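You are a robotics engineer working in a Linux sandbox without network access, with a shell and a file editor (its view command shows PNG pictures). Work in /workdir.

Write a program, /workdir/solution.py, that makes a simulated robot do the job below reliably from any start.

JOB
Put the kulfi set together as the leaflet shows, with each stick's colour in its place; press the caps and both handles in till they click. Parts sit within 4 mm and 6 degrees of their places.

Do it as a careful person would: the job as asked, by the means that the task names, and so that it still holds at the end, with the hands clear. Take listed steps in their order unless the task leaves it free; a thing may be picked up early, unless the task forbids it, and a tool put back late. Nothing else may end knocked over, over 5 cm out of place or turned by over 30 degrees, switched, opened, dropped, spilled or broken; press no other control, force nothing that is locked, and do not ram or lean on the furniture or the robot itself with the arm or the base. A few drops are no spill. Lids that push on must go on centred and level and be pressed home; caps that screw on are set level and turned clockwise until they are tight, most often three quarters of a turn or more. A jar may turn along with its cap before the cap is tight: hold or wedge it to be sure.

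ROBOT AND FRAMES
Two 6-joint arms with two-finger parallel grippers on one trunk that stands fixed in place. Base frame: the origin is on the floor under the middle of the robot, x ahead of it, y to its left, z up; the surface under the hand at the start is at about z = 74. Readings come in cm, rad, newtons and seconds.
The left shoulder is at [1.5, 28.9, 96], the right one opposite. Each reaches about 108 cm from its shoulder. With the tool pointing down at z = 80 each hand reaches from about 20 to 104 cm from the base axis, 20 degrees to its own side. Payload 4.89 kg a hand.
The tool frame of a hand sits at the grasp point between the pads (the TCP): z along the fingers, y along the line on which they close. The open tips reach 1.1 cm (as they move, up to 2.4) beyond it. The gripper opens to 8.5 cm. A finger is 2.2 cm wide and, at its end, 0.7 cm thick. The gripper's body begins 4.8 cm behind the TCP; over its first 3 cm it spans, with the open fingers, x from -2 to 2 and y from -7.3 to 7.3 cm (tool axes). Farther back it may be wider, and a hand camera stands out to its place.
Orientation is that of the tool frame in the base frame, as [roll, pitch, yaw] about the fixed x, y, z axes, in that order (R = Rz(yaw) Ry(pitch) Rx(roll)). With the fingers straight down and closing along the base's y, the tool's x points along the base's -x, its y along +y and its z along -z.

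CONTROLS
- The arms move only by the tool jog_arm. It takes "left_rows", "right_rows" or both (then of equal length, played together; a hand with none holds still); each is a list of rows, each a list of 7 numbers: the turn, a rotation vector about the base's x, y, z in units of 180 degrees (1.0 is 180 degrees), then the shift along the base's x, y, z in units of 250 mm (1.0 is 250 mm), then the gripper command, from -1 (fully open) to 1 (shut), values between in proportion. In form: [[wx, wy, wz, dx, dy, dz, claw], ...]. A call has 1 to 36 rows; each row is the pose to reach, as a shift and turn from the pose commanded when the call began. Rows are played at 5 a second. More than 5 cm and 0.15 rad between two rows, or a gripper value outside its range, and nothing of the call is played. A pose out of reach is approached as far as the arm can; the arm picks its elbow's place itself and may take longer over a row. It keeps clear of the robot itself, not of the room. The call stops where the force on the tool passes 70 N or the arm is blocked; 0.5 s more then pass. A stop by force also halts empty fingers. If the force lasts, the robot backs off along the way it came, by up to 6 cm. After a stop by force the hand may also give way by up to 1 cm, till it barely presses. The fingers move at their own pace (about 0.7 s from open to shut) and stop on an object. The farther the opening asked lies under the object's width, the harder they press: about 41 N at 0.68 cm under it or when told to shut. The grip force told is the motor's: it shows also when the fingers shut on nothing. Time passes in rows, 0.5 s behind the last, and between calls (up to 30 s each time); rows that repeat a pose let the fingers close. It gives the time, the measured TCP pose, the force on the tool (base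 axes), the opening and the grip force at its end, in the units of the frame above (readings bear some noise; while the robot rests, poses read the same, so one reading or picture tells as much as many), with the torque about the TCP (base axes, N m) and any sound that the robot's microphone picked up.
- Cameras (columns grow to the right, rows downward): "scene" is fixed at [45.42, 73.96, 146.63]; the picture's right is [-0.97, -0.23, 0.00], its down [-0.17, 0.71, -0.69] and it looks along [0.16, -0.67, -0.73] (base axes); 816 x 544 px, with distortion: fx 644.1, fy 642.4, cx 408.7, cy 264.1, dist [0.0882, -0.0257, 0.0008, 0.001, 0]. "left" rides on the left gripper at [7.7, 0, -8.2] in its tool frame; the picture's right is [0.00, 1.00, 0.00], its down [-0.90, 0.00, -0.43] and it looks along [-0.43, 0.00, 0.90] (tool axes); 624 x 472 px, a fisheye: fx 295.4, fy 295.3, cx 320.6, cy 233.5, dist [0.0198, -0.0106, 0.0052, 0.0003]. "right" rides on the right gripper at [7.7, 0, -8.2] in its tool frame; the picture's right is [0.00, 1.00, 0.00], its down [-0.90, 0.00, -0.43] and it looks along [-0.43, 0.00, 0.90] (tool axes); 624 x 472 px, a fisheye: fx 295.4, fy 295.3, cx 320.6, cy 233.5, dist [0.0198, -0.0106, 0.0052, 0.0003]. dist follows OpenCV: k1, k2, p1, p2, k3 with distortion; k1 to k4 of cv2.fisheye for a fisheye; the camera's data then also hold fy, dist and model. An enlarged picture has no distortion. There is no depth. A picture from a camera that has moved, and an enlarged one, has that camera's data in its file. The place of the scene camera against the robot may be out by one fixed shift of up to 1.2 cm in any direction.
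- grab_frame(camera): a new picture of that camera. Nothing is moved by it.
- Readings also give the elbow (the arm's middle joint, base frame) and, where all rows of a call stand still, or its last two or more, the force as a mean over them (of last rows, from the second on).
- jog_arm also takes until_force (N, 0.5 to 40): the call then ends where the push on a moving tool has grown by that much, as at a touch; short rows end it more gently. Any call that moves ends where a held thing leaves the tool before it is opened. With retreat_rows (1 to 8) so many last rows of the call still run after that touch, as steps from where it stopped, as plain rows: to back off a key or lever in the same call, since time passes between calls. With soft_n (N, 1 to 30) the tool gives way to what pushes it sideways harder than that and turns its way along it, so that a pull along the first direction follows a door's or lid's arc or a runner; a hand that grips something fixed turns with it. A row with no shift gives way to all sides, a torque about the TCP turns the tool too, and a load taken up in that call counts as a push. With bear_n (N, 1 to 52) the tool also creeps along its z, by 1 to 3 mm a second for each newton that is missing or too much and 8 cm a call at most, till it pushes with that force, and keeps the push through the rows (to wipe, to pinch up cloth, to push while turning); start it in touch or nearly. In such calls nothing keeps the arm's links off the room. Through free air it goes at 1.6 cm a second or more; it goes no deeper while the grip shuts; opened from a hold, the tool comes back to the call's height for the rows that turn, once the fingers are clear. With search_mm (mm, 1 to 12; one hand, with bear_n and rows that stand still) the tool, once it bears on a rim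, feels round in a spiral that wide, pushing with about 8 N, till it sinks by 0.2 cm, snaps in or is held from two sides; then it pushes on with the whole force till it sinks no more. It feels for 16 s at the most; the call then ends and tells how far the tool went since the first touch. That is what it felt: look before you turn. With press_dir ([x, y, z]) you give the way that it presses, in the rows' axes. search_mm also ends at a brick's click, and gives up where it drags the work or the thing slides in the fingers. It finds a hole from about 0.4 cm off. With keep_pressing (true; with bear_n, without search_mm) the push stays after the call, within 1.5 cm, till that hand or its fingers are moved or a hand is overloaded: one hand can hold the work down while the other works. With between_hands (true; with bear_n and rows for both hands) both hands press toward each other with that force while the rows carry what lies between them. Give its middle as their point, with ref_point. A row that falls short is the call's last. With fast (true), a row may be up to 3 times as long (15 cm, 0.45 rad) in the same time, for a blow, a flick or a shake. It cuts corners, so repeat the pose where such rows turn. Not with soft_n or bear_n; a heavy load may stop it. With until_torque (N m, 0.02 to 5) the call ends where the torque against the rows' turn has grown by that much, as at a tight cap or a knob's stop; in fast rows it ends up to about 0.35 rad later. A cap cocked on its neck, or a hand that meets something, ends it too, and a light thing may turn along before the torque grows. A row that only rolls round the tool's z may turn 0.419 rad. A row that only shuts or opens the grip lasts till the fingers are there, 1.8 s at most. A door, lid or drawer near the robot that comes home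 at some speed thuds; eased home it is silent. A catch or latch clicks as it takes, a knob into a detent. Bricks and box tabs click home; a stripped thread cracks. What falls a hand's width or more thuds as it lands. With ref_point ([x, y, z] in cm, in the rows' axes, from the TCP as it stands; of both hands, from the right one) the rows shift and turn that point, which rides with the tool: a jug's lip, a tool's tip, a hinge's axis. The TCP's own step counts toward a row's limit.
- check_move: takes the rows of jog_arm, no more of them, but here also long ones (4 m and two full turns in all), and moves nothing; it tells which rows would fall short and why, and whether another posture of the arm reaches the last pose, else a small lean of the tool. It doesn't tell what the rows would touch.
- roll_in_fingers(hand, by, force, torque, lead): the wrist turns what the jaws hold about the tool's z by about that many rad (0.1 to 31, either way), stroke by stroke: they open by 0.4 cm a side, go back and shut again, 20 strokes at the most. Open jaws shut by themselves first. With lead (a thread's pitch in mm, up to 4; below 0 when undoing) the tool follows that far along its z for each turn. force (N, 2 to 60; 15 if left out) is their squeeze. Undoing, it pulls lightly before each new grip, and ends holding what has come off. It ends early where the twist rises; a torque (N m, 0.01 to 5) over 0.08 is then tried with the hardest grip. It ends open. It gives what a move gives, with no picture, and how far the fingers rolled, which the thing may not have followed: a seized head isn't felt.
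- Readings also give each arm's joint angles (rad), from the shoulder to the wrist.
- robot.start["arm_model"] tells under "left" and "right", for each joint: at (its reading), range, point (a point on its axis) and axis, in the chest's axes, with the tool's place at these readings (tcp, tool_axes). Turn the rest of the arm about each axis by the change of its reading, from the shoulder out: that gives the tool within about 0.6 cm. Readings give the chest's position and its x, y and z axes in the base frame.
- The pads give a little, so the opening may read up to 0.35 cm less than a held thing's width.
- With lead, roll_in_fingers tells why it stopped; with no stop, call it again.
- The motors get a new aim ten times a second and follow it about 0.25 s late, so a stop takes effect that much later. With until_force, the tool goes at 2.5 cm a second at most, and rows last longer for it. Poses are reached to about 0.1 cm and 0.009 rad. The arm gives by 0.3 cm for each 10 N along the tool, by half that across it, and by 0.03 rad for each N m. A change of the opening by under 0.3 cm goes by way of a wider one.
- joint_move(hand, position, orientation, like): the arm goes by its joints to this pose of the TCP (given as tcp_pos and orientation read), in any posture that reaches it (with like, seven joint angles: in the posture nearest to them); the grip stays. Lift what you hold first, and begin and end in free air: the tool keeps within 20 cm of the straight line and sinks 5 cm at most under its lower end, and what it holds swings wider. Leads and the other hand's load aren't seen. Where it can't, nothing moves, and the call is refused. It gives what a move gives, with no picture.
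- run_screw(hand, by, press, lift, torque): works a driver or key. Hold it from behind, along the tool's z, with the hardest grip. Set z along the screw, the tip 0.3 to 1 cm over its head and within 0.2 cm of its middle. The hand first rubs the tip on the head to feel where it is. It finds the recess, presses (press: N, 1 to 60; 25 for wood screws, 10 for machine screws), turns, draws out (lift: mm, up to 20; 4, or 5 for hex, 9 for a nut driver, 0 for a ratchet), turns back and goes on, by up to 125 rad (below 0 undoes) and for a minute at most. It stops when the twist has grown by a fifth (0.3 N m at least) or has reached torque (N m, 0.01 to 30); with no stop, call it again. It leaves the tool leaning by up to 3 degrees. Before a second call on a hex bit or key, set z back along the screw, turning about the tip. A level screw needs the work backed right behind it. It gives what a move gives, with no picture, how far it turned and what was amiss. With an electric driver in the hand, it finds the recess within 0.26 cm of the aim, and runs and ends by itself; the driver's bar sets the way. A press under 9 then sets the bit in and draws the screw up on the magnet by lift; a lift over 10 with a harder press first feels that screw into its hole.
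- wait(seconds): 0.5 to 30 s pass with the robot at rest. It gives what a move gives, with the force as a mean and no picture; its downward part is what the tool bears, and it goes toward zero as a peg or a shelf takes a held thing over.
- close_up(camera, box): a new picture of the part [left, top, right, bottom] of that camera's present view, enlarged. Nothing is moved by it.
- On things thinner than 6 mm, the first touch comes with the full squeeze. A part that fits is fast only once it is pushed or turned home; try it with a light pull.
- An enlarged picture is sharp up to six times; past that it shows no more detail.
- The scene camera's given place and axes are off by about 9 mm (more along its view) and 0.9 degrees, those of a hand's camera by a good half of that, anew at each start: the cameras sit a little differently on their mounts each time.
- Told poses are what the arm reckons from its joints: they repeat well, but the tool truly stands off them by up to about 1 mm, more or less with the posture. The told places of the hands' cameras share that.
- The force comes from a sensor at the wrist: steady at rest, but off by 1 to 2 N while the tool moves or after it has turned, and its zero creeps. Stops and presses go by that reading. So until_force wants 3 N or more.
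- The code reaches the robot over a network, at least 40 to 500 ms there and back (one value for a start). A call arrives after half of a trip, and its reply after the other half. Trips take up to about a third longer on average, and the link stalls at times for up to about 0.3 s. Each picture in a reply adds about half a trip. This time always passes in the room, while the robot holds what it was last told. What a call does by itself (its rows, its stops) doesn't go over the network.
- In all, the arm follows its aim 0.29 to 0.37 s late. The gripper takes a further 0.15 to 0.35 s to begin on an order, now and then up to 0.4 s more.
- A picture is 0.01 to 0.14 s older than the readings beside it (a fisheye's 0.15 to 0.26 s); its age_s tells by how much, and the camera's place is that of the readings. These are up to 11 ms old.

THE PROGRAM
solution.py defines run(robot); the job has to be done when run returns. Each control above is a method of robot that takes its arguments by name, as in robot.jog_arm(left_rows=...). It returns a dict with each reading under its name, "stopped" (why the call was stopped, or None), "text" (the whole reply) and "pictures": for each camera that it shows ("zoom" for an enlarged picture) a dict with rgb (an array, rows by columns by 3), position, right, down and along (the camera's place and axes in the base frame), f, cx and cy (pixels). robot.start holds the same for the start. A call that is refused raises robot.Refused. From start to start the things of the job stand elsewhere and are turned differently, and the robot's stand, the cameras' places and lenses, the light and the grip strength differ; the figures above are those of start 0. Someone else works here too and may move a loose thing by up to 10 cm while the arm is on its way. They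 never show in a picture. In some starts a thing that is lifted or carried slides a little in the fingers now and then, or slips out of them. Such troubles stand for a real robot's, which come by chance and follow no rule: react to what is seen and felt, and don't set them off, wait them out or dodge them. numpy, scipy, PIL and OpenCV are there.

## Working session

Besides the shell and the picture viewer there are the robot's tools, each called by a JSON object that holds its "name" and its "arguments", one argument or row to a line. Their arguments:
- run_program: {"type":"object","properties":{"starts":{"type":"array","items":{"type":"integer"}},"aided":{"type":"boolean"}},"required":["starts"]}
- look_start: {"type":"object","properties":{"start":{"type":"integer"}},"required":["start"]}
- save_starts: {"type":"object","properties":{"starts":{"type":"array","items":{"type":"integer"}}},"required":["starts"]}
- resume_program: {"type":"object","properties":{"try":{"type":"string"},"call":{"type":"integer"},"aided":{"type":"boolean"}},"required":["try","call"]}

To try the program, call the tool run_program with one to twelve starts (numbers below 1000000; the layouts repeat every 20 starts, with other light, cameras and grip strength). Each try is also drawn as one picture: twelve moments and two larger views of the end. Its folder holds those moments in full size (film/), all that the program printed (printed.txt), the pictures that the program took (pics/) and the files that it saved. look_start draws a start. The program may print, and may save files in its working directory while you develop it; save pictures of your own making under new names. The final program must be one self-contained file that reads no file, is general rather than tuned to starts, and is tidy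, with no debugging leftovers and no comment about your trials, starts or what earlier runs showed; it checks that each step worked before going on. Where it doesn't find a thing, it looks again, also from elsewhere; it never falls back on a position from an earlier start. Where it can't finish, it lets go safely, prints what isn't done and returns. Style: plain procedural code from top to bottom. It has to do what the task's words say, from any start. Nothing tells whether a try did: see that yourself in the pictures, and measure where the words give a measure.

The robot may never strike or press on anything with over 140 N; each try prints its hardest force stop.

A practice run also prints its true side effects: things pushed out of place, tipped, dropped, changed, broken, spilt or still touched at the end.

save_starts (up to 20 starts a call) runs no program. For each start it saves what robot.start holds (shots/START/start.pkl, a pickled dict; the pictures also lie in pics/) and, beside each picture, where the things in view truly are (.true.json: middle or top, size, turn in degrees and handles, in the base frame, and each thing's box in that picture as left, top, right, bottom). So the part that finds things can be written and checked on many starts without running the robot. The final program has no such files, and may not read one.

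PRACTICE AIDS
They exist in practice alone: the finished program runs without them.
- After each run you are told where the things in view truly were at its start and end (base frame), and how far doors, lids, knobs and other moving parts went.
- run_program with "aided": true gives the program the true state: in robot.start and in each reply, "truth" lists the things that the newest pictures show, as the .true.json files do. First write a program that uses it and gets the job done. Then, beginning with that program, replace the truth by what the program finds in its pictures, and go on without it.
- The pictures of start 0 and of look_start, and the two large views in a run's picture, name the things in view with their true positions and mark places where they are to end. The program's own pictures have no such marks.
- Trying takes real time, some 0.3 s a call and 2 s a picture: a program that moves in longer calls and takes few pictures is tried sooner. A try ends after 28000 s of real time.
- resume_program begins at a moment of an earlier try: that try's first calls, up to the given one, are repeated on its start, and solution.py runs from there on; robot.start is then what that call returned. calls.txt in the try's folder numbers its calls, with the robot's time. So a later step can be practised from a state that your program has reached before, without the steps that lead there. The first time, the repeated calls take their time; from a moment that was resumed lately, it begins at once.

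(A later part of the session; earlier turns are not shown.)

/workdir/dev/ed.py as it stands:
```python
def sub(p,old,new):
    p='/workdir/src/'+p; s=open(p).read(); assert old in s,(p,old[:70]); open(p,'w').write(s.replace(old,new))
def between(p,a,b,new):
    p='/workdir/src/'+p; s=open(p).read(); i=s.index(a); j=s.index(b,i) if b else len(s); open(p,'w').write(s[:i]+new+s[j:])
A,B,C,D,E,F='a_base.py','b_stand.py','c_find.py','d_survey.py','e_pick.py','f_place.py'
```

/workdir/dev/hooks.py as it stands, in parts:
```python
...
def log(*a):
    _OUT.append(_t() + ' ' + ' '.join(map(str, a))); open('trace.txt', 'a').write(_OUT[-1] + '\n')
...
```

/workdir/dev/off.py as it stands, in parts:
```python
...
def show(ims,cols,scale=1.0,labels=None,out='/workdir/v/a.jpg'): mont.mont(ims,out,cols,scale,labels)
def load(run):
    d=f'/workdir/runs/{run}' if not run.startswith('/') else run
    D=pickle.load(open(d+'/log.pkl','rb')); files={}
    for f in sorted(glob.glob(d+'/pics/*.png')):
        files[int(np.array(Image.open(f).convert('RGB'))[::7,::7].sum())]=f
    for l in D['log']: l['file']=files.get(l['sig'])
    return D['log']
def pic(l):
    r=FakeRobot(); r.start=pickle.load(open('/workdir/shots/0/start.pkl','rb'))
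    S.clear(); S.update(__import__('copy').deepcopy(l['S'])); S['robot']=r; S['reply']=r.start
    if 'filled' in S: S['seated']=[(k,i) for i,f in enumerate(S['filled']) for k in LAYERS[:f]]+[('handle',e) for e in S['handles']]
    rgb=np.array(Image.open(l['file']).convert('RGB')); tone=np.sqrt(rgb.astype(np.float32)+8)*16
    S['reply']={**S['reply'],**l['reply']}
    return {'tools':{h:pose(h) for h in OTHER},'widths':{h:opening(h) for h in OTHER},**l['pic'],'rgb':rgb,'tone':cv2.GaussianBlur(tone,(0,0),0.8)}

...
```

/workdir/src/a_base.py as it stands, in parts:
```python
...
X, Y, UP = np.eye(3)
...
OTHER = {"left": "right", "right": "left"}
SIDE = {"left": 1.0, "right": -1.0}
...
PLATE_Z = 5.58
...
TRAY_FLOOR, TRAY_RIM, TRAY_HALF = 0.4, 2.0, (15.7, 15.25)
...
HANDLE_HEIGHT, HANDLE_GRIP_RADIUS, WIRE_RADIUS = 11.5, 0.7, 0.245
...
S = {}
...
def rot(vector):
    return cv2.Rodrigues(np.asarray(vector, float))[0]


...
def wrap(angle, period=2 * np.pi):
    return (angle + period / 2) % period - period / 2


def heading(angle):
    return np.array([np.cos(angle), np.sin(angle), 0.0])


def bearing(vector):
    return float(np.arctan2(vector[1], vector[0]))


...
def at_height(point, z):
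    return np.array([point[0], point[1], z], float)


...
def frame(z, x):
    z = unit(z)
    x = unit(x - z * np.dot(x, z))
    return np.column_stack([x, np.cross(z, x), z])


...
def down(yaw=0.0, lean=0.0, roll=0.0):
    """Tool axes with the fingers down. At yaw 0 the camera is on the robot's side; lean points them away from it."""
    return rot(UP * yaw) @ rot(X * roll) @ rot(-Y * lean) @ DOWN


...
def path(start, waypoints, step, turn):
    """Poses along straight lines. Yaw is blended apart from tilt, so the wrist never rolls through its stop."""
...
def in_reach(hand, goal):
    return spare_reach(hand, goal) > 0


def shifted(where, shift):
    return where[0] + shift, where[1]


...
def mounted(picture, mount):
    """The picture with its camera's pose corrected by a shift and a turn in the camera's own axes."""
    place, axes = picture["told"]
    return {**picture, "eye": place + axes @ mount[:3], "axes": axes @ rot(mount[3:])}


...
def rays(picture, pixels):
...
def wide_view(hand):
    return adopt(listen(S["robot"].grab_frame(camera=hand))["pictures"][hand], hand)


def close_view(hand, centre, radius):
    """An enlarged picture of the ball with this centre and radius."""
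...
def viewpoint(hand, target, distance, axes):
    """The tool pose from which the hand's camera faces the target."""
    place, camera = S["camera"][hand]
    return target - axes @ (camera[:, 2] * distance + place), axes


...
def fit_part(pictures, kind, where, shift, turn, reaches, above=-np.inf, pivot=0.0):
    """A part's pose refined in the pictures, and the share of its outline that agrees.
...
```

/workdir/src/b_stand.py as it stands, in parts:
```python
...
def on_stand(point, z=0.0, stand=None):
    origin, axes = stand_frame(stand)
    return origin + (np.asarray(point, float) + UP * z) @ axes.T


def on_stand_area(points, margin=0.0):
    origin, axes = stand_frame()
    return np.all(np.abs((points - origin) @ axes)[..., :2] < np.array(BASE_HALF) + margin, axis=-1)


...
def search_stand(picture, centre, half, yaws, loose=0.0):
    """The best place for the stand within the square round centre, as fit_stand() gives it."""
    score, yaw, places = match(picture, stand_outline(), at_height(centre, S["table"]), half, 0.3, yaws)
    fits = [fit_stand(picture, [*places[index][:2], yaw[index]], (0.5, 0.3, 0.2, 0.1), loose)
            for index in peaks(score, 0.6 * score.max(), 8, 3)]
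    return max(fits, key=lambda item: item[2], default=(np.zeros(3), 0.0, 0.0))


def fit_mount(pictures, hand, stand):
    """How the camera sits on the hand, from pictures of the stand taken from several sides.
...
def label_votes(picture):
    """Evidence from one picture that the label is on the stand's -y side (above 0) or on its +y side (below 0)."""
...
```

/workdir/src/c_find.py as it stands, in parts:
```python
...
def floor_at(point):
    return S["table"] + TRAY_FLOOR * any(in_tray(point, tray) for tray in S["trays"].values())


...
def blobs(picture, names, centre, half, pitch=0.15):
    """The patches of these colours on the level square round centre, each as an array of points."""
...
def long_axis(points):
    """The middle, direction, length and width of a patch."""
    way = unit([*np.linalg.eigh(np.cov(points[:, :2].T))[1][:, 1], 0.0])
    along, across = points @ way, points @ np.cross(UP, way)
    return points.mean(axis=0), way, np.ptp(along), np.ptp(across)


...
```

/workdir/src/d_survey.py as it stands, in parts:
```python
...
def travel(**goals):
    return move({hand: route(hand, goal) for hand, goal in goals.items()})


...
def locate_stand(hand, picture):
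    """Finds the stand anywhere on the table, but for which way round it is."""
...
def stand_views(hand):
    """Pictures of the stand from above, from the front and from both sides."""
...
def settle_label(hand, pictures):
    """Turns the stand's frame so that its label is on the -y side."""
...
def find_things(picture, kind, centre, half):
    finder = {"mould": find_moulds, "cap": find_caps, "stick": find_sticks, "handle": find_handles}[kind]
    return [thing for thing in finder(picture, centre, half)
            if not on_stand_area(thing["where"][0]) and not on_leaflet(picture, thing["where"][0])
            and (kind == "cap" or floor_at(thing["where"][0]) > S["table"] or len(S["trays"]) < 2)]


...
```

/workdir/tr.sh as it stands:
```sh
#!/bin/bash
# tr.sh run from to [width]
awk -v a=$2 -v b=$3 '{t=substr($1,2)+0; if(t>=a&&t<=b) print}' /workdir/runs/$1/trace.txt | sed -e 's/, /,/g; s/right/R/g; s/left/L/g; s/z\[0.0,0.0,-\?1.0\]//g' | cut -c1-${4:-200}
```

View /workdir/v/a.jpg

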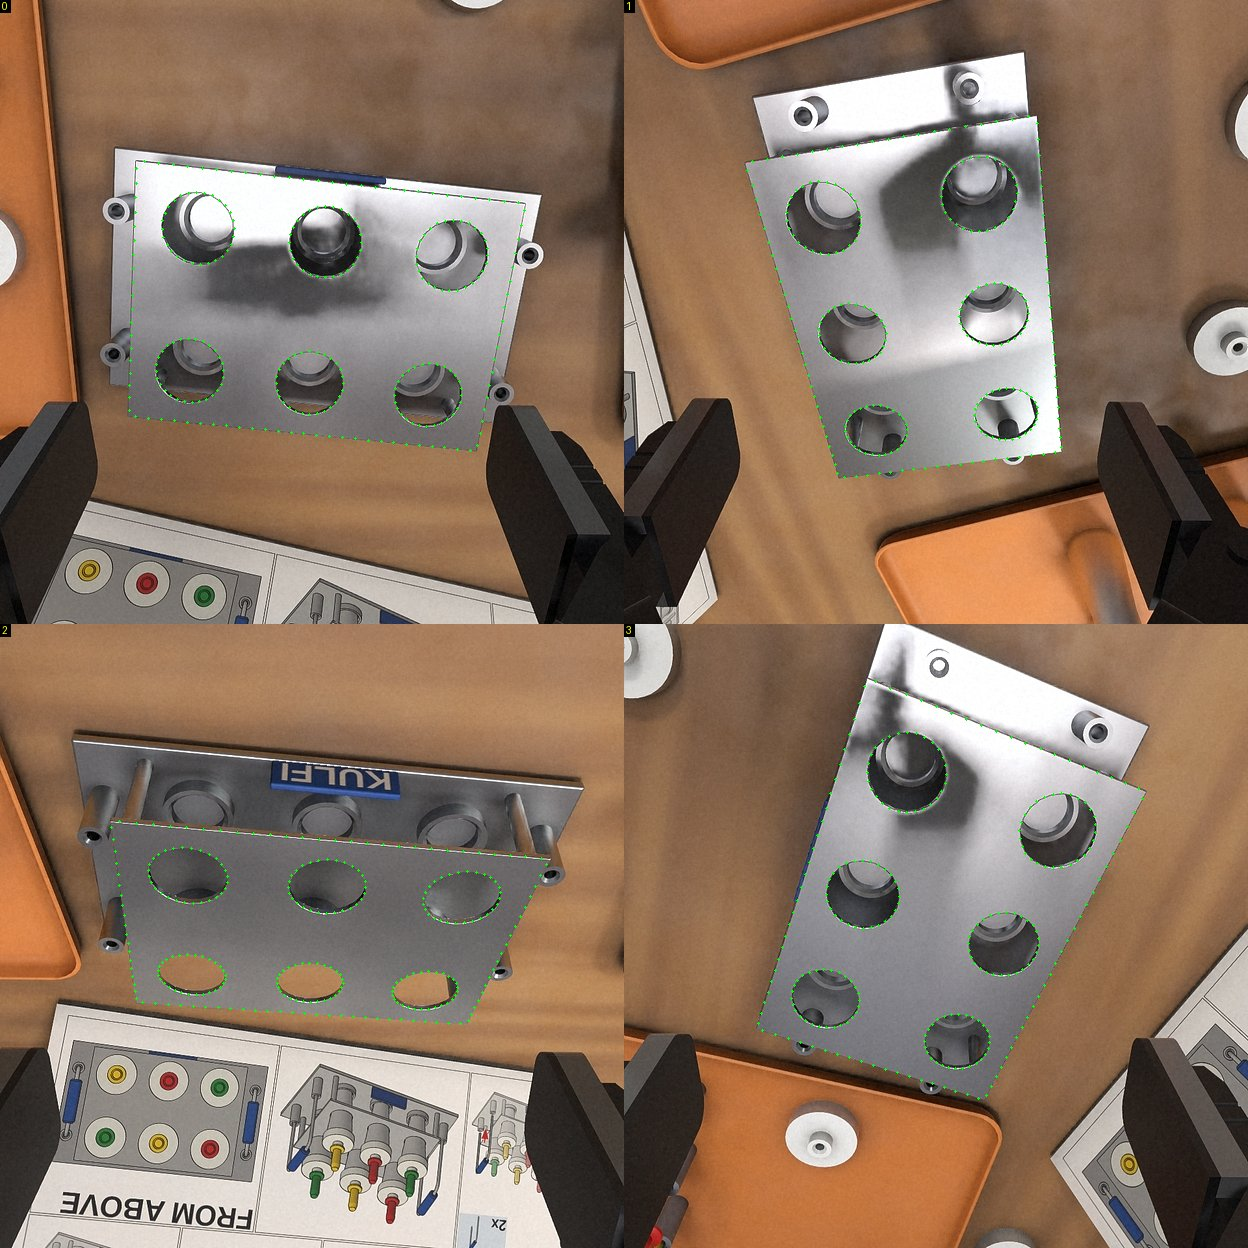

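```bash
cd /workdir && cat > dev/t47.py <<'E'
exec(open('/workdir/dev/off.py').read())
M=[]
for d in sorted(glob.glob('/workdir/runs/02[047]_start*')):
    D=pickle.load(open(d+'/log.pkl','rb'))
    for h in OTHER:
        if D['S']['mount'][h].any(): M.append(D['S']['mount'][h])
M=np.array(M); print(len(M),'std',M.std(0),'min',M.min(0),'max',M.max(0))
L=load('027_start74')
_fit=fit
for reaches in ((0.25,0.15,0.1,0.1),(0.4,0.3,0.25,0.2,0.15,0.1,0.1),(0.5,0.4,0.4,0.3,0.3,0.2,0.2,0.15,0.1,0.1)):
    def fit(scene,x,r,spread):
        return _fit(scene,x,reaches if len(x)==10 else r,spread)
    for a in (1,6,11):
        ps=[pic(l) for l in L[a:a+4]]
        r=fit_mount(ps,'left',S['stand']); print(r[0],r[1],round(r[2],2),np.array(r[3]))
E
python dev/t47.py; grep -v "JOG" runs/027_start73/trace.txt 2>/dev/null | head -3; ls runs/027_start73; cat dev/trace_names.txt | tr '\n' ' '; cat dev/brief.py
```

```text
60 std [0.322 0.329 0.647 0.005 0.007 0.007] min [-0.964 -0.708 -1.425 -0.011 -0.014 -0.022] max [0.63  0.916 1.357 0.012 0.025 0.025]
[ 0.25   0.373 -2.038  0.004  0.007 -0.015] [76.32   2.964  1.479] 0.08 [0.831 0.973 0.878 0.962]
[ 0.415  0.381 -2.034  0.004  0.002 -0.005] [76.335  2.955  1.468] 0.07 [0.942 0.969 0.885 0.973]
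[ 0.536  0.429 -2.063  0.005 -0.002 -0.004] [76.327  2.96   1.466] 0.08 [0.91  0.958 0.837 0.981]
[ 0.25   0.373 -2.038  0.004  0.007 -0.015] [76.321  2.964  1.479] 0.08 [0.831 0.973 0.878 0.962]
[ 0.415  0.381 -2.034  0.004  0.002 -0.005] [76.335  2.955  1.468] 0.07 [0.942 0.969 0.885 0.973]
[ 0.541  0.428 -2.062  0.005 -0.002 -0.004] [76.327  2.96   1.466] 0.08 [0.911 0.958 0.841 0.981]
[ 0.25   0.373 -2.038  0.004  0.007 -0.015] [76.321  2.964  1.479] 0.08 [0.831 0.973 0.878 0.962]
[ 0.415  0.381 -2.034  0.004  0.002 -0.005] [76.335  2.955  1.468] 0.07 [0.942 0.969 0.885 0.973]
[ 0.541  0.428 -2.062  0.005 -0.002 -0.004] [76.327  2.96   1.466] 0.08 [0.911 0.958 0.841 0.981]
[44 #30] survey (right 0) -> None [('c ', 61.0, -21.1), ('sg', 48.1, -31.2), ('sr', 48.2, -25.6), ('sg', 54.8, -20.1), ('sy', 54.6, -31.4), ('sr', 54.6, -25.9), ('c ', 48.6, -54.2), ('h ', 51.6, -36.8), ('c ', 69.2, -23.6), ('c ', 67.8, -52.1), ('c ', 63.4, -38.4), ('c ', 70.5, -31.7), ('sy', 47.8, -20.2)]
[58 #40] survey (right 1) -> None [('sg', 48.1, -31.3), ('sr', 48.2, -25.7), ('sy', 48.3, -20.1), ('h ', 51.2, -42.4), ('c ', 48.6, -54.3), ('h ', 51.5, -36.8), ('c ', 61.0, -20.8), ('c ', 67.7, -52.3), ('c ', 69.1, -23.8), ('c ', 70.5, -31.9), ('c ', 63.3, -38.6), ('sy', 54.5, -31.1), ('sg', 54.8, -19.8), ('sr', 54.6, -25.5)]
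[67 #46] survey (left 0) -> None [('sg', 48.1, -31.3), ('sr', 48.2, -25.7), ('sy', 48.3, -20.1), ('h ', 51.2, -42.4), ('c ', 48.6, -54.3), ('h ', 51.5, -36.8), ('c ', 61.0, -20.8), ('c ', 67.7, -52.3), ('c ', 69.1, -23.8), ('c ', 70.5, -31.9), ('c ', 63.3, -38.6), ('sy', 54.5, -31.1), ('sg', 54.8, -19.8), ('sr', 54.6, -25.5), ('m ', 48.1, 37.5), ('m ', 59.7, 30.7), ('m ', 61.6, 21.8), ('m ', 57.8, 39.5), ('m ', 49.8, 28.6), ('m ', 51.7, 19.6)]
calls.txt
film
film.png
log.pkl
pics
printed.txt
solution.py
trace.txt
survey look_again take pick_up measure_hold hand_over insert put_in shows_seated press_home recover set_down fit_next line_up reach_in look_for get_part import re,sys
run=sys.argv[1]; a=float(sys.argv[2]) if len(sys.argv)>2 else 0; b=float(sys.argv[3]) if len(sys.argv)>3 else 1e9; out=[]
def r1(v): return '['+','.join('%.1f'%x for x in eval(v))+']'
for l in open('/workdir/runs/%s/trace.txt'%run):
    t=float(l[1:].split()[0])
    if not a<=t<=b: continue
    V=re.findall(r'\[-?[\d.]+, -?[\d.]+, -?[\d.]+\]',l); w=l.split(); n=w[2]; ok='-> True' in l; s=None
    if 'RAISED' in l: s=None if 'slipped' in l else 'RAISED %s %s'%(n,l.split('RAISED')[1][:90].strip())
    elif n=='DROP': s='\nDROP %s %s %s'%(w[3][0],w[5],r1(V[0]))
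    elif n=='look_for': s='LF%s=%s'%(r1(V[0])[:-6]+']',(r1(V[1])+r1(V[2])+re.findall(r' (0\.\d\d)[ }]',l)[-1] if ok else 'no'))
    elif n=='take': s='take:%s:%s%s'%(w[3][1],w[5],'' if ok else '!FAIL')
    elif n=='look_again' and '-> None' in l: s='GONE'
    elif n in('reach_in','insert') and not ok: s=n+'!FAIL'
    elif n=='line_up' and '-> None' in l: s='lineup!FAIL'
    elif n=='measure_hold' and (w[3]=='(left' or float(re.search(r'-> ([\d.]+)',l).group(1))<0.5): s='mh%s'%re.search(r'-> ([\d.]+)',l).group(1)
    elif n in('set_down','survey','press_home'): s=n
    elif n=='pick_up' and not ok: s='pick!FAIL'
    elif n=='fit_next': s='FIT %s %s\n'%(w[3][1:],'ok' if ok else 'FAILED')
    elif n=='JOG' and re.search('pop|out of reach|blocked|short',l): s='JOG:'+l.split("['")[1].replace('hand out of reach, approached as far as the arm can','OOR')[:60] if "['" in l else None
    if s: out.append(('\n%d#%s '%(t,w[1][1:-1])+s[1:]) if s[0]=='\n' else ('%d:'%t if n in('look_for',) else '')+s)
print(re.sub(r'\n\s*\n','\n',' '.join(out)))
```

```bash
cd /workdir && python dev/brief.py 027_start73 | cut -c1-700; python - <<'E'
import pickle,numpy as np
np.set_printoptions(precision=3,suppress=True)
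D=pickle.load(open('/workdir/runs/027_start73/log.pkl','rb')); print(D['S']['mount'],D['S']['table'],D['S']['stand'])
E
```

```text
survey survey survey take:l:tip mh0.95 take:r:mould FIT mould ok
 take:l:tip mh0.97 take:r:mould FIT mould ok
 take:l:tip 228:LF[50.1,28.6]=[40.4,42.3,75.2][0.1,-1.0,-0.1]0.50 take:l:tip mh0.95 take:r:mould FIT mould ok
 take:l:tip mh0.94 take:r:mould FIT mould ok
 take:l:tip mh0.94 take:r:mould FIT mould ok
 reach_in!FAIL reach_in!FAIL take:l:flank!FAIL take:l:flank!FAIL pick!FAIL survey survey 489:LF[54.7,-6.7]=no 508:LF[54.7,25.3]=[57.0,37.4,75.7][-0.9,0.4,0.1]0.65 take:l:waist mh0.73 take:r:mould FIT mould ok
 take:r:cap FIT cap ok
 take:r:cap FIT cap ok
 take:r:cap insert!FAIL FIT cap ok
 take:r:cap FIT cap ok
 take:r:cap FIT cap ok
 take:r:boss FIT cap ok
 take:r:stick FIT stick ok
 take:r:stick FIT stick ok
 take:r:stick FIT stick ok
 take:r:stick FIT stick ok
 take:r:stick FIT stick ok
 take:r:stick FIT stick ok
 take:r:handle insert!FAIL insert!FAIL insert!FAIL FIT handle ok
 GONE pick!FAIL survey take:r:handle FIT handle ok

{'left': array([-0.154, -0.226,  0.138,  0.001, -0.001, -0.002]), 'right': array([ 0.087,  0.193,  0.64 , -0.005, -0.014,  0.025])} 73.98546424207944 [54.5   -2.593  0.461]
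```

```bash
cd /workdir && cat > dev/t48.py <<'E'
exec(open('/workdir/dev/off.py').read())
L=load('027_start73'); p=pic(L[6]); hand='right'
S['lens']={h:S['robot'].start['pictures'][h] for h in OTHER}
centre=np.array([60,0,79.6])
def cam(yaw,lean,dist,aside=0,up=0):
    axes=down(np.radians(yaw),np.radians(lean)); t=viewpoint(hand,centre,dist,axes); t=shifted(t,axes[:,1]*aside)
    pl,ax=S['camera'][hand]; return t[0]+t[1]@pl,t[1]@ax
def meas(x,c):
    eye,ax=c[0]+c[1]@x[:3],c[1]@rot(x[3:6])
    loc=(centre+x[6:9]-eye)@ax
    way=c[1]@(heading(x[9])@ax)
    return np.array([loc[0]/0.06,loc[1]/0.06,loc[2]/0.1,bearing(way)/0.003])
def cov(views,prior=True):
    sp=np.array([0.3,0.3,0.7,0.005,0.005,0.005,3,3,0.3,0.2])*(1 if prior else 10)
    cs=[cam(*v) for v in views]; f=lambda x: np.concatenate([meas(x,c) for c in cs])
    J=np.column_stack([(f(1e-4*r)-f(np.zeros(10)))/1e-4 for r in np.diag(sp)])
    C=np.linalg.inv(J.T@J+np.eye(10))*np.outer(sp,sp)
    out=[]
    for pt in ((0,0,12),(0,0,22),(15,0,30)):
        G=np.zeros((3,10)); G[:,:3]=np.eye(3); G[:,3:6]=np.column_stack([np.cross(e,pt) for e in np.eye(3)])
        out.append(np.sqrt(np.diag(G@C@G.T)))
    print(np.sqrt(np.diag(C))[:6],*out)
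old=[(0,-20,29),(-75,0,27),(0,25,34),(75,0,31)]
cov(old,False); cov(old)
a=[(0,-20,29,-11),(-75,0,27),(0,25,34),(75,0,31),(0,-20,29,11)]
cov(a)
cov(a+[(0,-10,48)])
cov([(0,-10,29,-12),(-75,0,27),(0,25,34),(75,0,31),(0,-10,45,20)])
cov([(0,-20,29),(-75,0,27),(0,25,34),(75,0,31),(0,-10,42,18),(0,-10,42,-18)])
cov([(0,-20,24),(-75,0,27),(0,25,34),(75,0,31),(0,-10,42,18),(0,-10,42,-18)])
cov([(0,-20,29),(-75,0,27),(0,25,34),(75,0,31),(0,0,40,14),(0,0,40,-14)])
E
python dev/t48.py; ls shots | tr '\n' ' '; head -c 500 shots/3/pics/000_scene.true.json
```

```text
[0.31  0.491 0.153 0.018 0.01  0.02 ] [0.187 0.279 0.153] [0.09  0.113 0.153] [0.043 0.315 0.224]
[0.113 0.131 0.109 0.004 0.004 0.005] [0.074 0.088 0.109] [0.047 0.063 0.109] [0.039 0.094 0.122]
[0.095 0.13  0.098 0.004 0.003 0.003] [0.064 0.084 0.098] [0.044 0.057 0.098] [0.039 0.07  0.107]
[0.081 0.098 0.094 0.003 0.002 0.003] [0.058 0.072 0.094] [0.043 0.056 0.094] [0.038 0.068 0.1  ]
[0.084 0.132 0.114 0.004 0.002 0.003] [0.06  0.095 0.114] [0.044 0.072 0.114] [0.039 0.079 0.12 ]
[0.08  0.113 0.1   0.003 0.002 0.002] [0.058 0.083 0.1  ] [0.043 0.063 0.1  ] [0.038 0.064 0.105]
[0.076 0.101 0.1   0.003 0.002 0.002] [0.056 0.075 0.1  ] [0.042 0.059 0.1  ] [0.038 0.063 0.105]
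[0.088 0.114 0.105 0.003 0.003 0.003] [0.062 0.081 0.105] [0.044 0.063 0.105] [0.038 0.071 0.112]
0 1 10 11 12 13 14 15 16 17 18 19 2 3 4 5 6 7 8 9 {"time_s": 0.0, "things": [{"name": "kulfi stand", "centre": [60.3, 2.6, 76.8], "size": [24.4, 14.4, 5.6], "yaw": 180.0, "tilt": 0, "foot_top_z": [74.0, 79.6], "box": [319, 208, 395, 329]}, {"name": "kulfi mould", "centre": [46.8, 36.1, 79.0], "size": [4.1, 4.1, 9.2], "yaw": -90.0, "tilt": 180, "foot_top_z": [74.4, 83.6], "box": [176, 338, 205, 364]}, {"name": "kulfi stick", "centre": [49.6, -26.1, 79.7], "size": [2.2, 2.2, 10.6], "yaw": -90.0, "tilt": 1, "foot_top_z": [74.4, 85.0], "box": [497,
```

{"name": "save_starts", "arguments": {
  "starts": [100,101,102,103,104,105,106,107,108,109,110,111,112,113,114,115,116,117,118,119]
}}

```text
shots/100: start.pkl, pics/000_scene.true.json, pics/000_right.true.json, pics/000_left.true.json
shots/101: start.pkl, pics/000_scene.true.json, pics/000_right.true.json, pics/000_left.true.json
shots/102: start.pkl, pics/000_scene.true.json, pics/000_right.true.json, pics/000_left.true.json
shots/103: start.pkl, pics/000_scene.true.json, pics/000_right.true.json, pics/000_left.true.json
shots/104: start.pkl, pics/000_scene.true.json, pics/000_right.true.json, pics/000_left.true.json
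shots/105: start.pkl, pics/000_scene.true.json, pics/000_right.true.json, pics/000_left.true.json
shots/106: start.pkl, pics/000_scene.true.json, pics/000_right.true.json, pics/000_left.true.json
shots/107: start.pkl, pics/000_scene.true.json, pics/000_right.true.json, pics/000_left.true.json
shots/108: start.pkl, pics/000_scene.true.json, pics/000_right.true.json, pics/000_left.true.json
shots/109: start.pkl, pics/000_scene.true.json, pics/000_right.true.json, pics/000_left.true.json
shots/110: start.pkl, pics/000_scene.true.json, pics/000_right.true.json, pics/000_left.true.json
shots/111: start.pkl, pics/000_scene.true.json, pics/000_right.true.json, pics/000_left.true.json
shots/112: start.pkl, pics/000_scene.true.json, pics/000_right.true.json, pics/000_left.true.json
shots/113: start.pkl, pics/000_scene.true.json, pics/000_right.true.json, pics/000_left.true.json
shots/114: start.pkl, pics/000_scene.true.json, pics/000_right.true.json, pics/000_left.true.json
shots/115: start.pkl, pics/000_scene.true.json, pics/000_right.true.json, pics/000_left.true.json
shots/116: start.pkl, pics/000_scene.true.json, pics/000_right.true.json, pics/000_left.true.json
shots/117: start.pkl, pics/000_scene.true.json, pics/000_right.true.json, pics/000_left.true.json
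shots/118: start.pkl, pics/000_scene.true.json, pics/000_right.true.json, pics/000_left.true.json
shots/119: start.pkl, pics/000_scene.true.json, pics/000_right.true.json, pics/000_left.true.json
```

```bash
cd /workdir && python - <<'E'
exec(open('/workdir/dev/ed.py').read())
between(B,'def fit_mount(','def label_votes(','''def fit_mount(pictures, stand):
    """How the camera sits on the hand, from pictures of the stand taken from several sides.

    Returns the camera's correction, the stand's pose, its rise over the assumed table and how many pictures agree.
    """
    def sighting(picture, x):
        """The stand's place and turn before the camera, in units of their likely errors."""
        view = mounted(picture, x[:6])
        place = (on_stand(np.zeros(3), PLATE_Z + x[9], x[6:9]) - view["eye"]) @ view["axes"]
        turn = wrap(bearing(picture["told"][1] @ (heading(x[8]) @ view["axes"])) - stand[2])
        return np.array([*place, turn]) / [0.06, 0.06, 0.1, 0.003]

    def misses(x):
        return np.array([(sighting(picture, x) - target) * clear for picture, (target, clear) in zip(pictures, targets)])

    start = np.array([0.0] * 6 + [*stand, 0.0])
    spread = np.array([0.35, 0.35, 0.9] + [0.006] * 3 + [3.0, 3.0, 0.2, 1.0])
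    x = start.copy()
    for _ in range(3):
        fits = [search_stand(mounted(picture, x[:6]), x[6:9], 3.5, x[8] + np.arange(-2, 3) * 0.03, 2.0) for picture in pictures]
        targets = [(sighting(picture, [*x[:6], *seen, rise]), share > 0.55) for picture, (seen, rise, share) in zip(pictures, fits)]
        miss = misses(x).ravel()
        slope = np.column_stack([(misses(x + 1e-3 * row).ravel() - miss) / 1e-3 for row in np.diag(spread)])
        x -= spread * np.linalg.solve(slope.T @ slope + np.eye(10), slope.T @ miss + (x - start) / spread)
    return x[:6], x[6:9], x[9], sum(clear for _, clear in targets) * (np.abs(misses(x)).max() < 5)


''')
between(D,'def stand_views(','def settle_label(','''def stand_views(hand):
    """Pictures of the stand from above, from the front, from both sides and off the middle of the view."""
    pictures, centre = [], on_stand(np.zeros(3), PLATE_Z)
    wishes = ((0, ((0, -20, 29), (0, -10, 29), (0, 0, 29), (0, 10, 29))), (0, ((75, 0, 27), (60, 10, 27), (45, 20, 27))),
              (0, ((0, 25, 34), (0, 15, 34))), (0, ((-75, 0, 31), (-60, 10, 31), (-45, 20, 31))),
              (20, ((0, -10, 42), (0, 0, 42), (0, 10, 42))))
    for aside, choices in wishes:
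        poses = [viewpoint(hand, centre + Y * aside * SIDE[hand], distance, down(np.radians(yaw * SIDE[hand]), np.radians(lean)))
                 for yaw, lean, distance in choices]
        poses = [goal for goal in poses if in_reach(hand, goal)]
        if poses:
            travel(**{hand: poses[0]})
            pictures.append(close_view(hand, centre, 14))
    return pictures


def calibrate(hand):
    """Works out how the hand's camera sits on it. Returns the pictures, or None if the stand is not to be seen."""
    for _ in range(3):
        pictures = stand_views(hand)
        mount, stand, rise, count = fit_mount(pictures, S["stand"])
        if count > 2:
            S["mount"][hand], S["stand"] = mount, stand
            S["table"] += rise
            return [mounted(picture, mount) for picture in pictures]
        if not locate_stand(hand, wide_view(hand)):
            break
    return None


''')
E
cat > dev/t49.py <<'E'
exec(open('/workdir/dev/off.py').read())
runs=sorted(os.path.basename(d) for d in glob.glob('/workdir/runs/%s_start*'%sys.argv[2]))[int(sys.argv[1])::2]
def truth(n):
    T={}
    for c in ['scene','left','right']:
        for t in json.load(open(f'/workdir/shots/{n%20}/pics/000_{c}.true.json'))['things']: T[(t['name'],tuple(t['centre']))]=t
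    return list(T.values())
out=[]
for run in runs:
    L=load(run); T=truth(int(run.split('start')[1])); st=next(t for t in T if t['name']=='kulfi stand')
    D=pickle.load(open(f'/workdir/runs/{run}/log.pkl','rb'))
    for hand in OTHER:
        ls=[l for l in L if 'stand_views' in l['who'] and l['pic']['hand']==hand][:5 if run>'028' else 4]
        if not ls: continue
        ps=[pic(l) for l in ls]; m,stand,rise,count=fit_mount(ps,S['stand']); table=S['table']+rise
        old=D['S']['mount'][hand]; errs=[]
        for mount in (old,m):
            e=[]
            for l in [l for l in L if 'overview' in l['who'] and l['pic']['hand']==hand and not l['S']['seated']][:3]:
                p=mounted(pic(l),mount); S['trays']=D['S']['trays']; S['table']=74.0
                if hand not in S['trays']: continue
                kind='mould' if hand=='left' else 'cap'
                for t in find_things(p,kind,p['eye']+X*5,25):
                    d=min((t['where'][0][:2]-np.array(u['centre'][:2]) for u in T if u['name']==('kulfi mould' if hand=='left' else 'mould cap')),key=np.linalg.norm)
                    if np.linalg.norm(d)<1: e.append(np.linalg.norm(d))
            errs.append(np.sqrt(np.mean(np.square(e))) if e else np.nan)
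        print(run,hand[0],count,m,'stand err',(stand[:2]-st['centre'][:2]).round(2),round(np.degrees(wrap(stand[2]-np.radians(st['yaw']),np.pi)),1),round(table-74,2),'parts old/new',np.round(errs,2),flush=True)
E
export OMP_NUM_THREADS=1; (python dev/t49.py 0 027 > /tmp/a0 & python dev/t49.py 1 027 > /tmp/a1; wait) 2>&1 | tail -5; cat /tmp/a0 /tmp/a1 | cut -c10-
```

```text
62 l 4 [-0.013  0.089 -1.362  0.001 -0.003 -0.001] stand err [ 0.1  -0.04] 0.1 0.03 parts old/new [0.16 0.13]
62 r 4 [ 0.318 -0.087  0.085  0.001  0.002 -0.   ] stand err [ 0.22 -0.12] -0.1 -0.14 parts old/new [0.25 0.25]
71 l 4 [ 0.001  0.234 -1.173 -0.    -0.002 -0.001] stand err [-0.07 -0.1 ] -0.6 0.03 parts old/new [0.19 0.17]
71 r 4 [-0.213 -0.071 -0.442  0.001 -0.004 -0.001] stand err [-0.08 -0.14] 0.1 -0.12 parts old/new [0.35 0.41]
73 l 4 [-0.156 -0.197  0.127  0.001 -0.001 -0.   ] stand err [-0.03  0.1 ] -0.4 0.07 parts old/new [0.14 0.14]
73 r 4 [-0.266  0.245  0.637 -0.003 -0.001  0.002] stand err [-0.02  0.22] -0.0 -0.11 parts old/new [0.43 0.18]
75 l 4 [-0.092 -0.189 -0.779  0.002 -0.001  0.   ] stand err [0.01 0.17] 0.3 0.03 parts old/new [0.14 0.13]
75 r 4 [-0.019  0.114  0.696 -0.001 -0.001 -0.001] stand err [-0.01  0.19] 0.5 -0.13 parts old/new [0.19 0.17]
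77 l 4 [ 0.25   0.13  -0.85   0.     0.002  0.   ] stand err [-0.03  0.08] -0.3 0.05 parts old/new [0.14 0.12]
77 r 4 [ 0.21  -0.146  0.568  0.     0.003  0.002] stand err [-0.14  0.21] -0.5 -0.08 parts old/new [0.35 0.33]
79 l 4 [ 0.342  0.098  1.286 -0.001  0.    -0.001] stand err [ 0.06 -0.02] -0.6 0.03 parts old/new [0.1  0.11]
79 r 4 [ 0.248 -0.224 -0.262  0.003 -0.    -0.001] stand err [ 0.21 -0.14] -0.4 -0.06 parts old/new [0.27 0.23]
63 l 4 [-0.683  0.022 -0.612 -0.001 -0.004  0.001] stand err [-0.16 -0.  ] -0.2 0.05 parts old/new [0.26 0.3 ]
63 r 4 [-0.399  0.158 -0.07  -0.001 -0.002  0.   ] stand err [-0.23  0.  ] -0.0 -0.08 parts old/new [0.35 0.28]
72 l 4 [-0.294  0.055  0.013 -0.001 -0.003 -0.   ] stand err [-0.1   0.08] -0.1 0.06 parts old/new [0.22 0.19]
72 r 4 [-0.196 -0.113  0.703  0.001 -0.002 -0.001] stand err [-0.16  0.03] 0.1 -0.06 parts old/new [0.33 0.29]
74 l 4 [ 0.367  0.208 -1.912  0.     0.003  0.   ] stand err [ 0.02 -0.04] -0.2 -0.01 parts old/new [nan nan]
76 l 4 [ 0.617 -0.     0.39   0.     0.006  0.001] stand err [0.11 0.23] 0.7 0.0 parts old/new [0.14 0.14]
76 r 4 [-0.018  0.7   -0.457 -0.006  0.005  0.003] stand err [0.13 0.17] 0.3 -0.19 parts old/new [0.23 0.15]
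78 l 4 [ 0.287 -0.4    1.156  0.004  0.004  0.001] stand err [-0.09  0.09] -0.3 0.05 parts old/new [0.17 0.15]
78 r 4 [ 0.132  0.081 -0.091  0.001  0.003  0.001] stand err [-0.16 -0.03] -0.5 -0.15 parts old/new [0.32 0.3 ]
```

```bash
cd /workdir && cat > dev/t50.py <<'E'
exec(open('/workdir/dev/off.py').read())
runs=sorted(os.path.basename(d) for d in glob.glob('/workdir/runs/02[047]_start*') if '74' not in d)
def cands(p,centre,half):
    out=[]
    for blob in blobs(p,['blue'],at_height(centre,S['table']+TRAY_FLOOR+HANDLE_HEIGHT),half):
        middle,way,length,width=long_axis(blob)
        if floor_at(middle)>S['table'] and length>3 and not on_stand_area(middle,2):
            where=middle-UP*HANDLE_HEIGHT,frame(UP,way)
            w,share=fit_part([p],'handle',where,(0.4,0.3,0),(0,0,0.05),(0.3,0.15,0.1),above=middle[2]-1.0,pivot=HANDLE_HEIGHT)
            out.append((length,width,share,*w[0][:2]))
    return out
W=[];Cl=[];ims=[]
for run in runs:
    L=load(run); n=0
    for k,l in enumerate(L):
        if l['pic']['hand']!='right' or not l['file']: continue
        if 'overview' in l['who'] and not l['S']['seated'] and l['S']['trays']:
            p=pic(l); c=cands(p,p['eye']+X*3,20); W+=c; n+=sum(4<a<7 and 1<b<2.8 and s>0.5 for a,b,s,_,_ in c)
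            if run in('027_start62','027_start73'): print(run,k,np.array(c).round(2).tolist())
        elif 'look_again' in l['who'] and len(l['S']['seated'])>=18:
            p=pic(l); way=rays(p,[[p['rgb'].shape[1]/2,p['rgb'].shape[0]/2]])[0]; c=cands(p,p['eye']+way*(86-p['eye'][2])/way[2],3.2); Cl+=c
            if run in('027_start73',): print('close',run,k,np.array(c).round(2).tolist()); ims.append(l['file'])
    print(run[-2:],n,end='; ')
q=[0,0.02,0.1,0.5,0.9,0.98,1]
print(); print(np.quantile(np.array(W)[:,:3],q,axis=0).T); print(np.quantile(np.array(Cl)[:,:3],q,axis=0).T)
show(ims,4,0.6)
E
python dev/t50.py; grep -n "GONE\|look_again" runs/027_start73/trace.txt | tail -3 | cut -c1-260
```

```text
20 3; 21 5; 22 4; 23 4; 24 4; 25 4; 26 4; 27 3; 28 4; 29 4; 32 4; 33 4; 41 4; 44 4; 46 5; 49 2; 54 3; 55 4; 56 4; 58 6; 027_start62 12 [[5.11, 1.27, 0.44, 51.62, -37.69], [4.95, 1.21, 0.34, 51.7, -32.24]]
027_start62 13 [[4.95, 1.07, 0.41, 51.74, -37.61], [5.1, 1.14, 0.4, 51.77, -32.2]]
027_start62 14 []
027_start62 15 []
027_start62 16 [[4.96, 1.23, 0.48, 51.72, -37.68], [5.1, 1.23, 0.53, 51.74, -32.1]]
027_start62 17 [[5.12, 1.61, 0.5, 51.62, -37.7], [4.95, 1.21, 0.44, 51.64, -32.23]]
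027_start62 18 [[5.1, 1.09, 0.42, 51.7, -37.63], [5.1, 1.05, 0.43, 51.74, -32.16]]
027_start62 19 [[5.1, 1.22, 0.49, 51.73, -37.63], [3.9, 1.06, 0.16, 52.0, -32.15]]
027_start62 20 []
62 2; 63 7; 71 3; 72 4; 027_start73 12 [[4.82, 1.25, 0.46, 51.29, -42.3], [4.97, 1.16, 0.56, 51.41, -36.79]]
027_start73 13 [[4.96, 1.09, 0.47, 51.52, -42.27], [4.97, 1.14, 0.59, 51.64, -36.82]]
027_start73 14 []
027_start73 15 []
027_start73 16 [[4.97, 1.21, 0.45, 51.31, -42.36], [4.96, 1.1, 0.53, 51.45, -36.85]]
027_start73 17 [[4.98, 1.36, 0.61, 51.2, -42.4], [4.97, 1.3, 0.57, 51.27, -36.87]]
027_start73 18 [[4.97, 1.13, 0.5, 51.46, -42.34], [4.97, 1.11, 0.54, 51.53, -36.84]]
027_start73 19 [[3.92, 1.27, 0.3, 51.55, -42.04]]
027_start73 20 []
close 027_start73 150 [[5.27, 1.27, 0.85, 50.69, -40.38]]
close 027_start73 151 [[5.26, 1.35, 0.93, 50.73, -40.38]]
close 027_start73 169 [[5.42, 1.25, 0.83, 50.8, -34.77]]
close 027_start73 170 [[4.36, 1.21, 0.21, 51.23, -34.85]]
close 027_start73 171 [[5.43, 1.29, 0.85, 50.85, -34.9]]
close 027_start73 172 [[5.12, 1.28, 0.81, 50.7, -34.83]]
close 027_start73 178 [[5.0, 1.18, 0.88, 50.75, -34.83]]
73 7; 75 2; 76 3; 77 4; 78 3; 79 3; 
[[3.604 3.914 4.95  4.96  5.11  5.125 5.261]
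 [0.9   1.05  1.053 1.203 1.3   1.415 1.611]
 [0.159 0.283 0.406 0.554 0.634 0.671 0.693]]
[[4.364 4.801 5.1   5.253 5.431 5.558 5.848]
 [1.05  1.05  1.05  1.215 1.276 1.318 1.346]
 [0.21  0.793 0.813 0.85  0.927 0.98  0.989]]
295:[970 #543] look_again (right {handle ([50.69, -40.38, 74.39] z[0.0, 0.0, 1.0]) 0.84} [50.69, -40.38, 85.89]) -> {handle ([50.73, -40.38, 74.39] z[0.0, 0.0, 1.0]) 0.92} 
328:[1124 #609] look_again (right {handle ([51.53, -36.84, 74.39] z[0.0, 0.0, 1.0]) 0.54} [51.53, -36.84, 85.89]) -> None 
331:[1139 #621] look_again (right {handle ([50.34, -34.91, 74.39] z[0.0, 0.0, 1.0]) 0.50} [50.34, -34.91, 85.89]) -> {handle ([50.75, -34.83, 74.39] z[0.0, 0.0, 1.0]) 0.88} 
```

View /workdir/v/a.jpg

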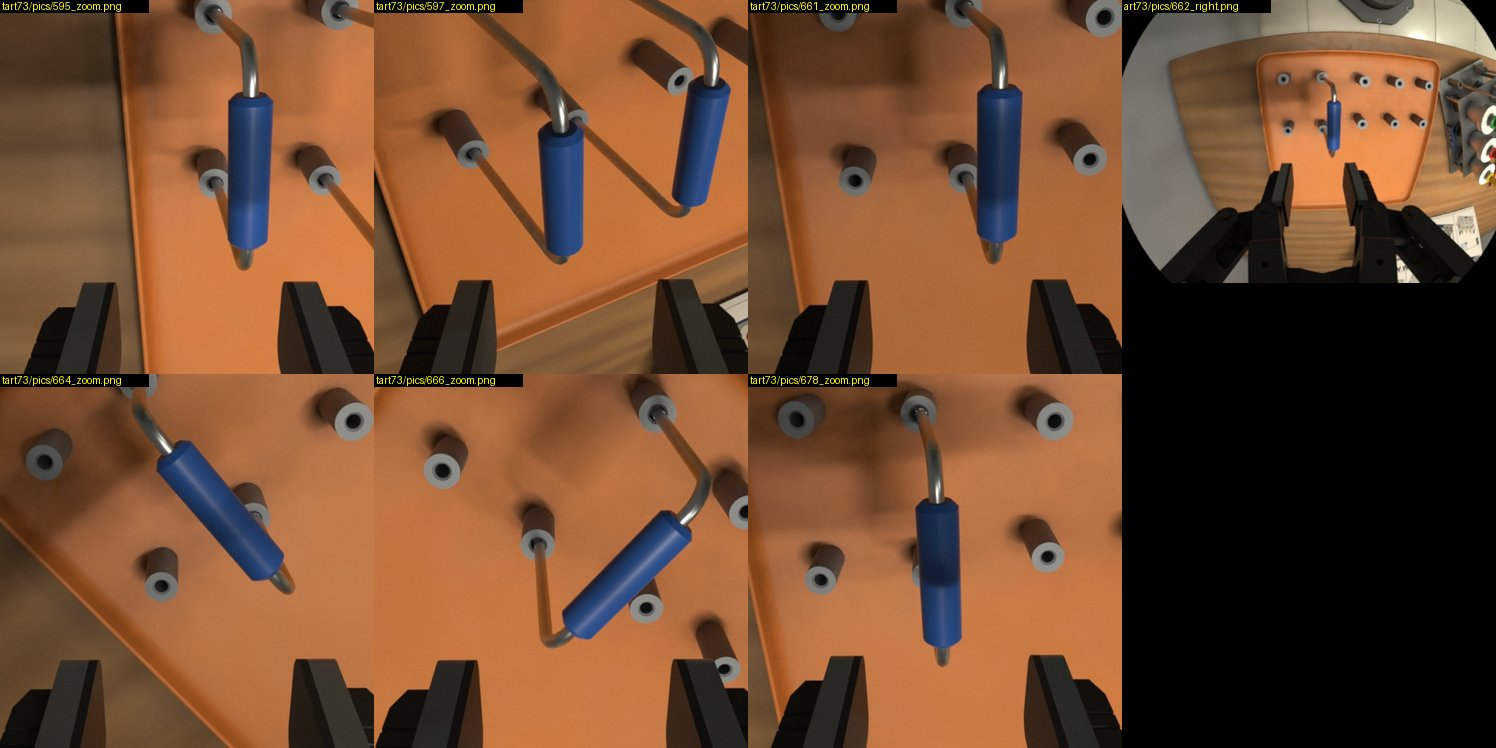

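```bash
cd /workdir && python - <<'E'
import re,glob,numpy as np
for d in sorted(glob.glob('runs/0[12][03467]_start*/trace.txt')):
    out=[]
    for l in open(d):
        if ' look_again ' in l and 'True' not in l:
            a,b=l.split('->'); pa=re.search(r'\{(\w+) \(\[(-?[\d.]+), (-?[\d.]+)',a); pb=re.search(r'\{(\w+) \(\[(-?[\d.]+), (-?[\d.]+)',b)
            if not pa: continue
            if not pb: out.append('%s%s:GONE'%(l.split()[0][1:],pa[1][0])); continue
            v=np.array([float(pb[k])-float(pa[k]) for k in (2,3)])
            if np.linalg.norm(v)>0.9: out.append('%s%s:%s'%(l.split()[0][1:],pa[1][0],v.round(1).tolist()))
    if out: print(d[5:16],' '.join(out)[:330])
E
bash tr.sh 027_start73 600 720 170 | grep -v measure_hold | head -40
```

```text
010_start4/ 210m:GONE 212m:[0.5, -8.9] 397m:GONE
013_start11 412c:[5.4, -8.2]
013_start15 535c:GONE 539c:GONE 559c:GONE
013_start9/ 691s:[-0.7, 0.5] 796h:[-0.2, 0.9] 852h:[-0.4, 1.1]
016_start11 744h:[0.4, -0.9]
016_start14 821h:[-0.3, 1.0]
016_start15 412c:[2.4, -5.3] 804h:[0.4, -0.9] 840h:[0.4, -0.8]
016_start38 599c:[-7.4, 4.5] 878h:[0.3, -1.4]
016_start39 840h:[-0.2, 1.0] 883h:[-0.2, 1.1]
020_start23 438c:[6.6, -0.5]
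020_start24 507c:[-8.5, -0.2] 715h:[-0.4, 1.0] 752h:[-0.4, 1.1]
020_start25 481c:[-3.4, -7.0]
020_start28 560c:[-0.1, 8.4]
020_start29 437c:GONE
024_start44 466c:[7.8, -5.9]
024_start49 443c:[0.7, -5.3] 750s:[-0.3, 0.9] 787s:[-0.5, 1.1] 823h:[-0.4, 1.3] 863h:[-0.6, 1.4]
024_start54 427c:GONE
024_start58 382m:GONE 828s:[-0.4, 0.9] 864s:[-0.6, 1.0] 902h:[-0.6, 1.4] 942h:[-0.5, 1.4]
027_start73 869s:[-0.6, 0.8] 901s:[-0.5, 0.9] 934s:[-0.7, 1.5] 968h:[-0.5, 2.0] 1124h:GONE
027_start75 798s:[-0.4, 0.9] 878s:[-0.4, 1.0]
027_start77 845h:[-0.2, 1.0] 886h:[-0.3, 1.0]
027_start78 350m:GONE 493c:[4.5, -4.0]
[600 #330] look_again (R {cap ([70.47,-31.86,74.39] ) 0.72} [70.47,-31.86,74.99]) -> {cap ([70.65,-31.69,74.39] ) 0.79} 
[606 #333] reach_in (R cap ([70.65,-31.69,76.84] )) -> True 
[608 #334] take (R cap cap ([70.65,-31.69,74.39] )) -> True {cap cap ([-0.04,0.0,2.39] z[0.003,-0.0,-1.0]) 4.81}
[610 #335] pick_up (R {cap ([70.47,-31.86,74.39] ) 0.72} {1.95 2.32 2.70 3.07 3.45 4.47 4.82 5.05 5.42 5.76}) -> True 
[610 #335] get_part (cap None {1.95 2.32 2.70 3.07 3.45 4.47 4.82 5.05 5.42 5.76}) -> True 
[612 #338] line_up (R 5 0.61) -> ([61.95,-2.85,83.19] 0.61) 
[621 #341] JOG R [61.96,-3.24,85.61] F [1.3,-0.2,1.0] o 4.77 ['heard: snap']
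[621 #341] insert (R [61.95,-2.85,83.19] 0.61 False) -> True 
[627 #344] put_in (R 5) -> True 
[627 #345] shows_seated (<pic 99> cap 5) -> True 
[627 #345] fit_next (cap 5) -> True 
[632 #347] look_again (R {cap ([63.34,-38.61,74.39] ) 0.82} [63.34,-38.61,74.99]) -> {cap ([63.52,-38.62,74.39] ) 0.79} 
[638 #350] reach_in (R cap ([63.52,-38.62,76.84] )) -> True 
[640 #351] take (R cap cap ([63.52,-38.62,74.39] )) -> True {cap cap ([0.02,0.0,2.41] z[-0.005,-0.0,-1.0]) 4.83}
[642 #352] pick_up (R {cap ([63.34,-38.61,74.39] ) 0.82} {1.91 2.29 2.66 3.04 3.41 4.47 4.77 5.08 5.44 5.71}) -> True 
[642 #352] get_part (cap None {1.91 2.29 2.66 3.04 3.41 4.47 4.77 5.08 5.44 5.71}) -> True 
[645 #355] line_up (R 1 0.74) -> ([52.72,0.92,83.19] 0.74) 
[652 #357] JOG R [52.89,0.6,86.25] F [-0.2,0.5,0.2] o 4.83 []
[652 #357] insert (R [52.72,0.92,83.19] 0.74 False) -> False 
[654 #361] line_up (R 1 0.74) -> ([52.73,0.95,83.19] 0.74) 
[662 #364] JOG R [52.88,0.62,85.6] F [-0.3,-1.0,0.1] o 4.83 ['heard: snap']
[662 #364] insert (R [52.73,0.95,83.19] 0.74 True) -> True 
[668 #367] put_in (R 1) -> True 
[668 #368] shows_seated (<pic 105> cap 1) -> True 
[668 #368] fit_next (cap 1) -> True 
[674 #370] look_again (R {cap ([48.61,-54.3,73.99] ) 0.70} [48.61,-54.3,74.59]) -> {cap ([49.16,-54.26,73.99] ) 0.76} 
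[680 #373] reach_in (R cap ([48.97,-54.06,76.58] z[0.104,-0.107,-0.989])) -> True 
[682 #374] take (R cap cap ([49.16,-54.26,73.99] )) -> True {cap cap ([0.14,0.0,2.6] z[-0.143,-0.0,-0.99]) 4.83}
[683 #375] pick_up (R {cap ([48.61,-54.3,73.99] ) 0.70} {1.95 2.32 2.70 3.07 3.45 4.47 4.82 5.07 5.43 5.76}) -> True 
[683 #375] get_part (cap None {1.95 2.32 2.70 3.07 3.45 4.47 4.82 5.07 5.43 5.76}) -> True 
[687 #378] line_up (R 4 0.62) -> ([56.25,-5.75,83.19] 0.62) 
[694 #380] JOG R [56.08,-6.34,85.83] F [-0.3,0.2,2.0] o 4.83 ['heard: snap']
[696 #381] JOG R [56.08,-6.33,85.83] F [-0.1,-0.4,1.3] o 4.83 []
[696 #381] insert (R [56.25,-5.75,83.19] 0.62 False) -> True 
[701 #384] put_in (R 4) -> True 
[701 #385] shows_seated (<pic 109> cap 4) -> True 
[701 #385] fit_next (cap 4) -> True 
[707 #387] look_again (R {cap ([67.74,-52.34,73.99] ) 0.76} [67.74,-52.34,74.59]) -> {cap ([68.48,-52.32,73.99] ) 0.85} 
[714 #390] reach_in (R cap ([68.22,-51.84,76.68] z[0.14,-0.26,-0.955])) -> True 
[715 #391] take (R cap cap ([68.48,-52.32,73.99] )) -> True {cap cap ([0.31,-0.0,2.91] z[-0.296,0.0,-0.955]) 4.64}
```

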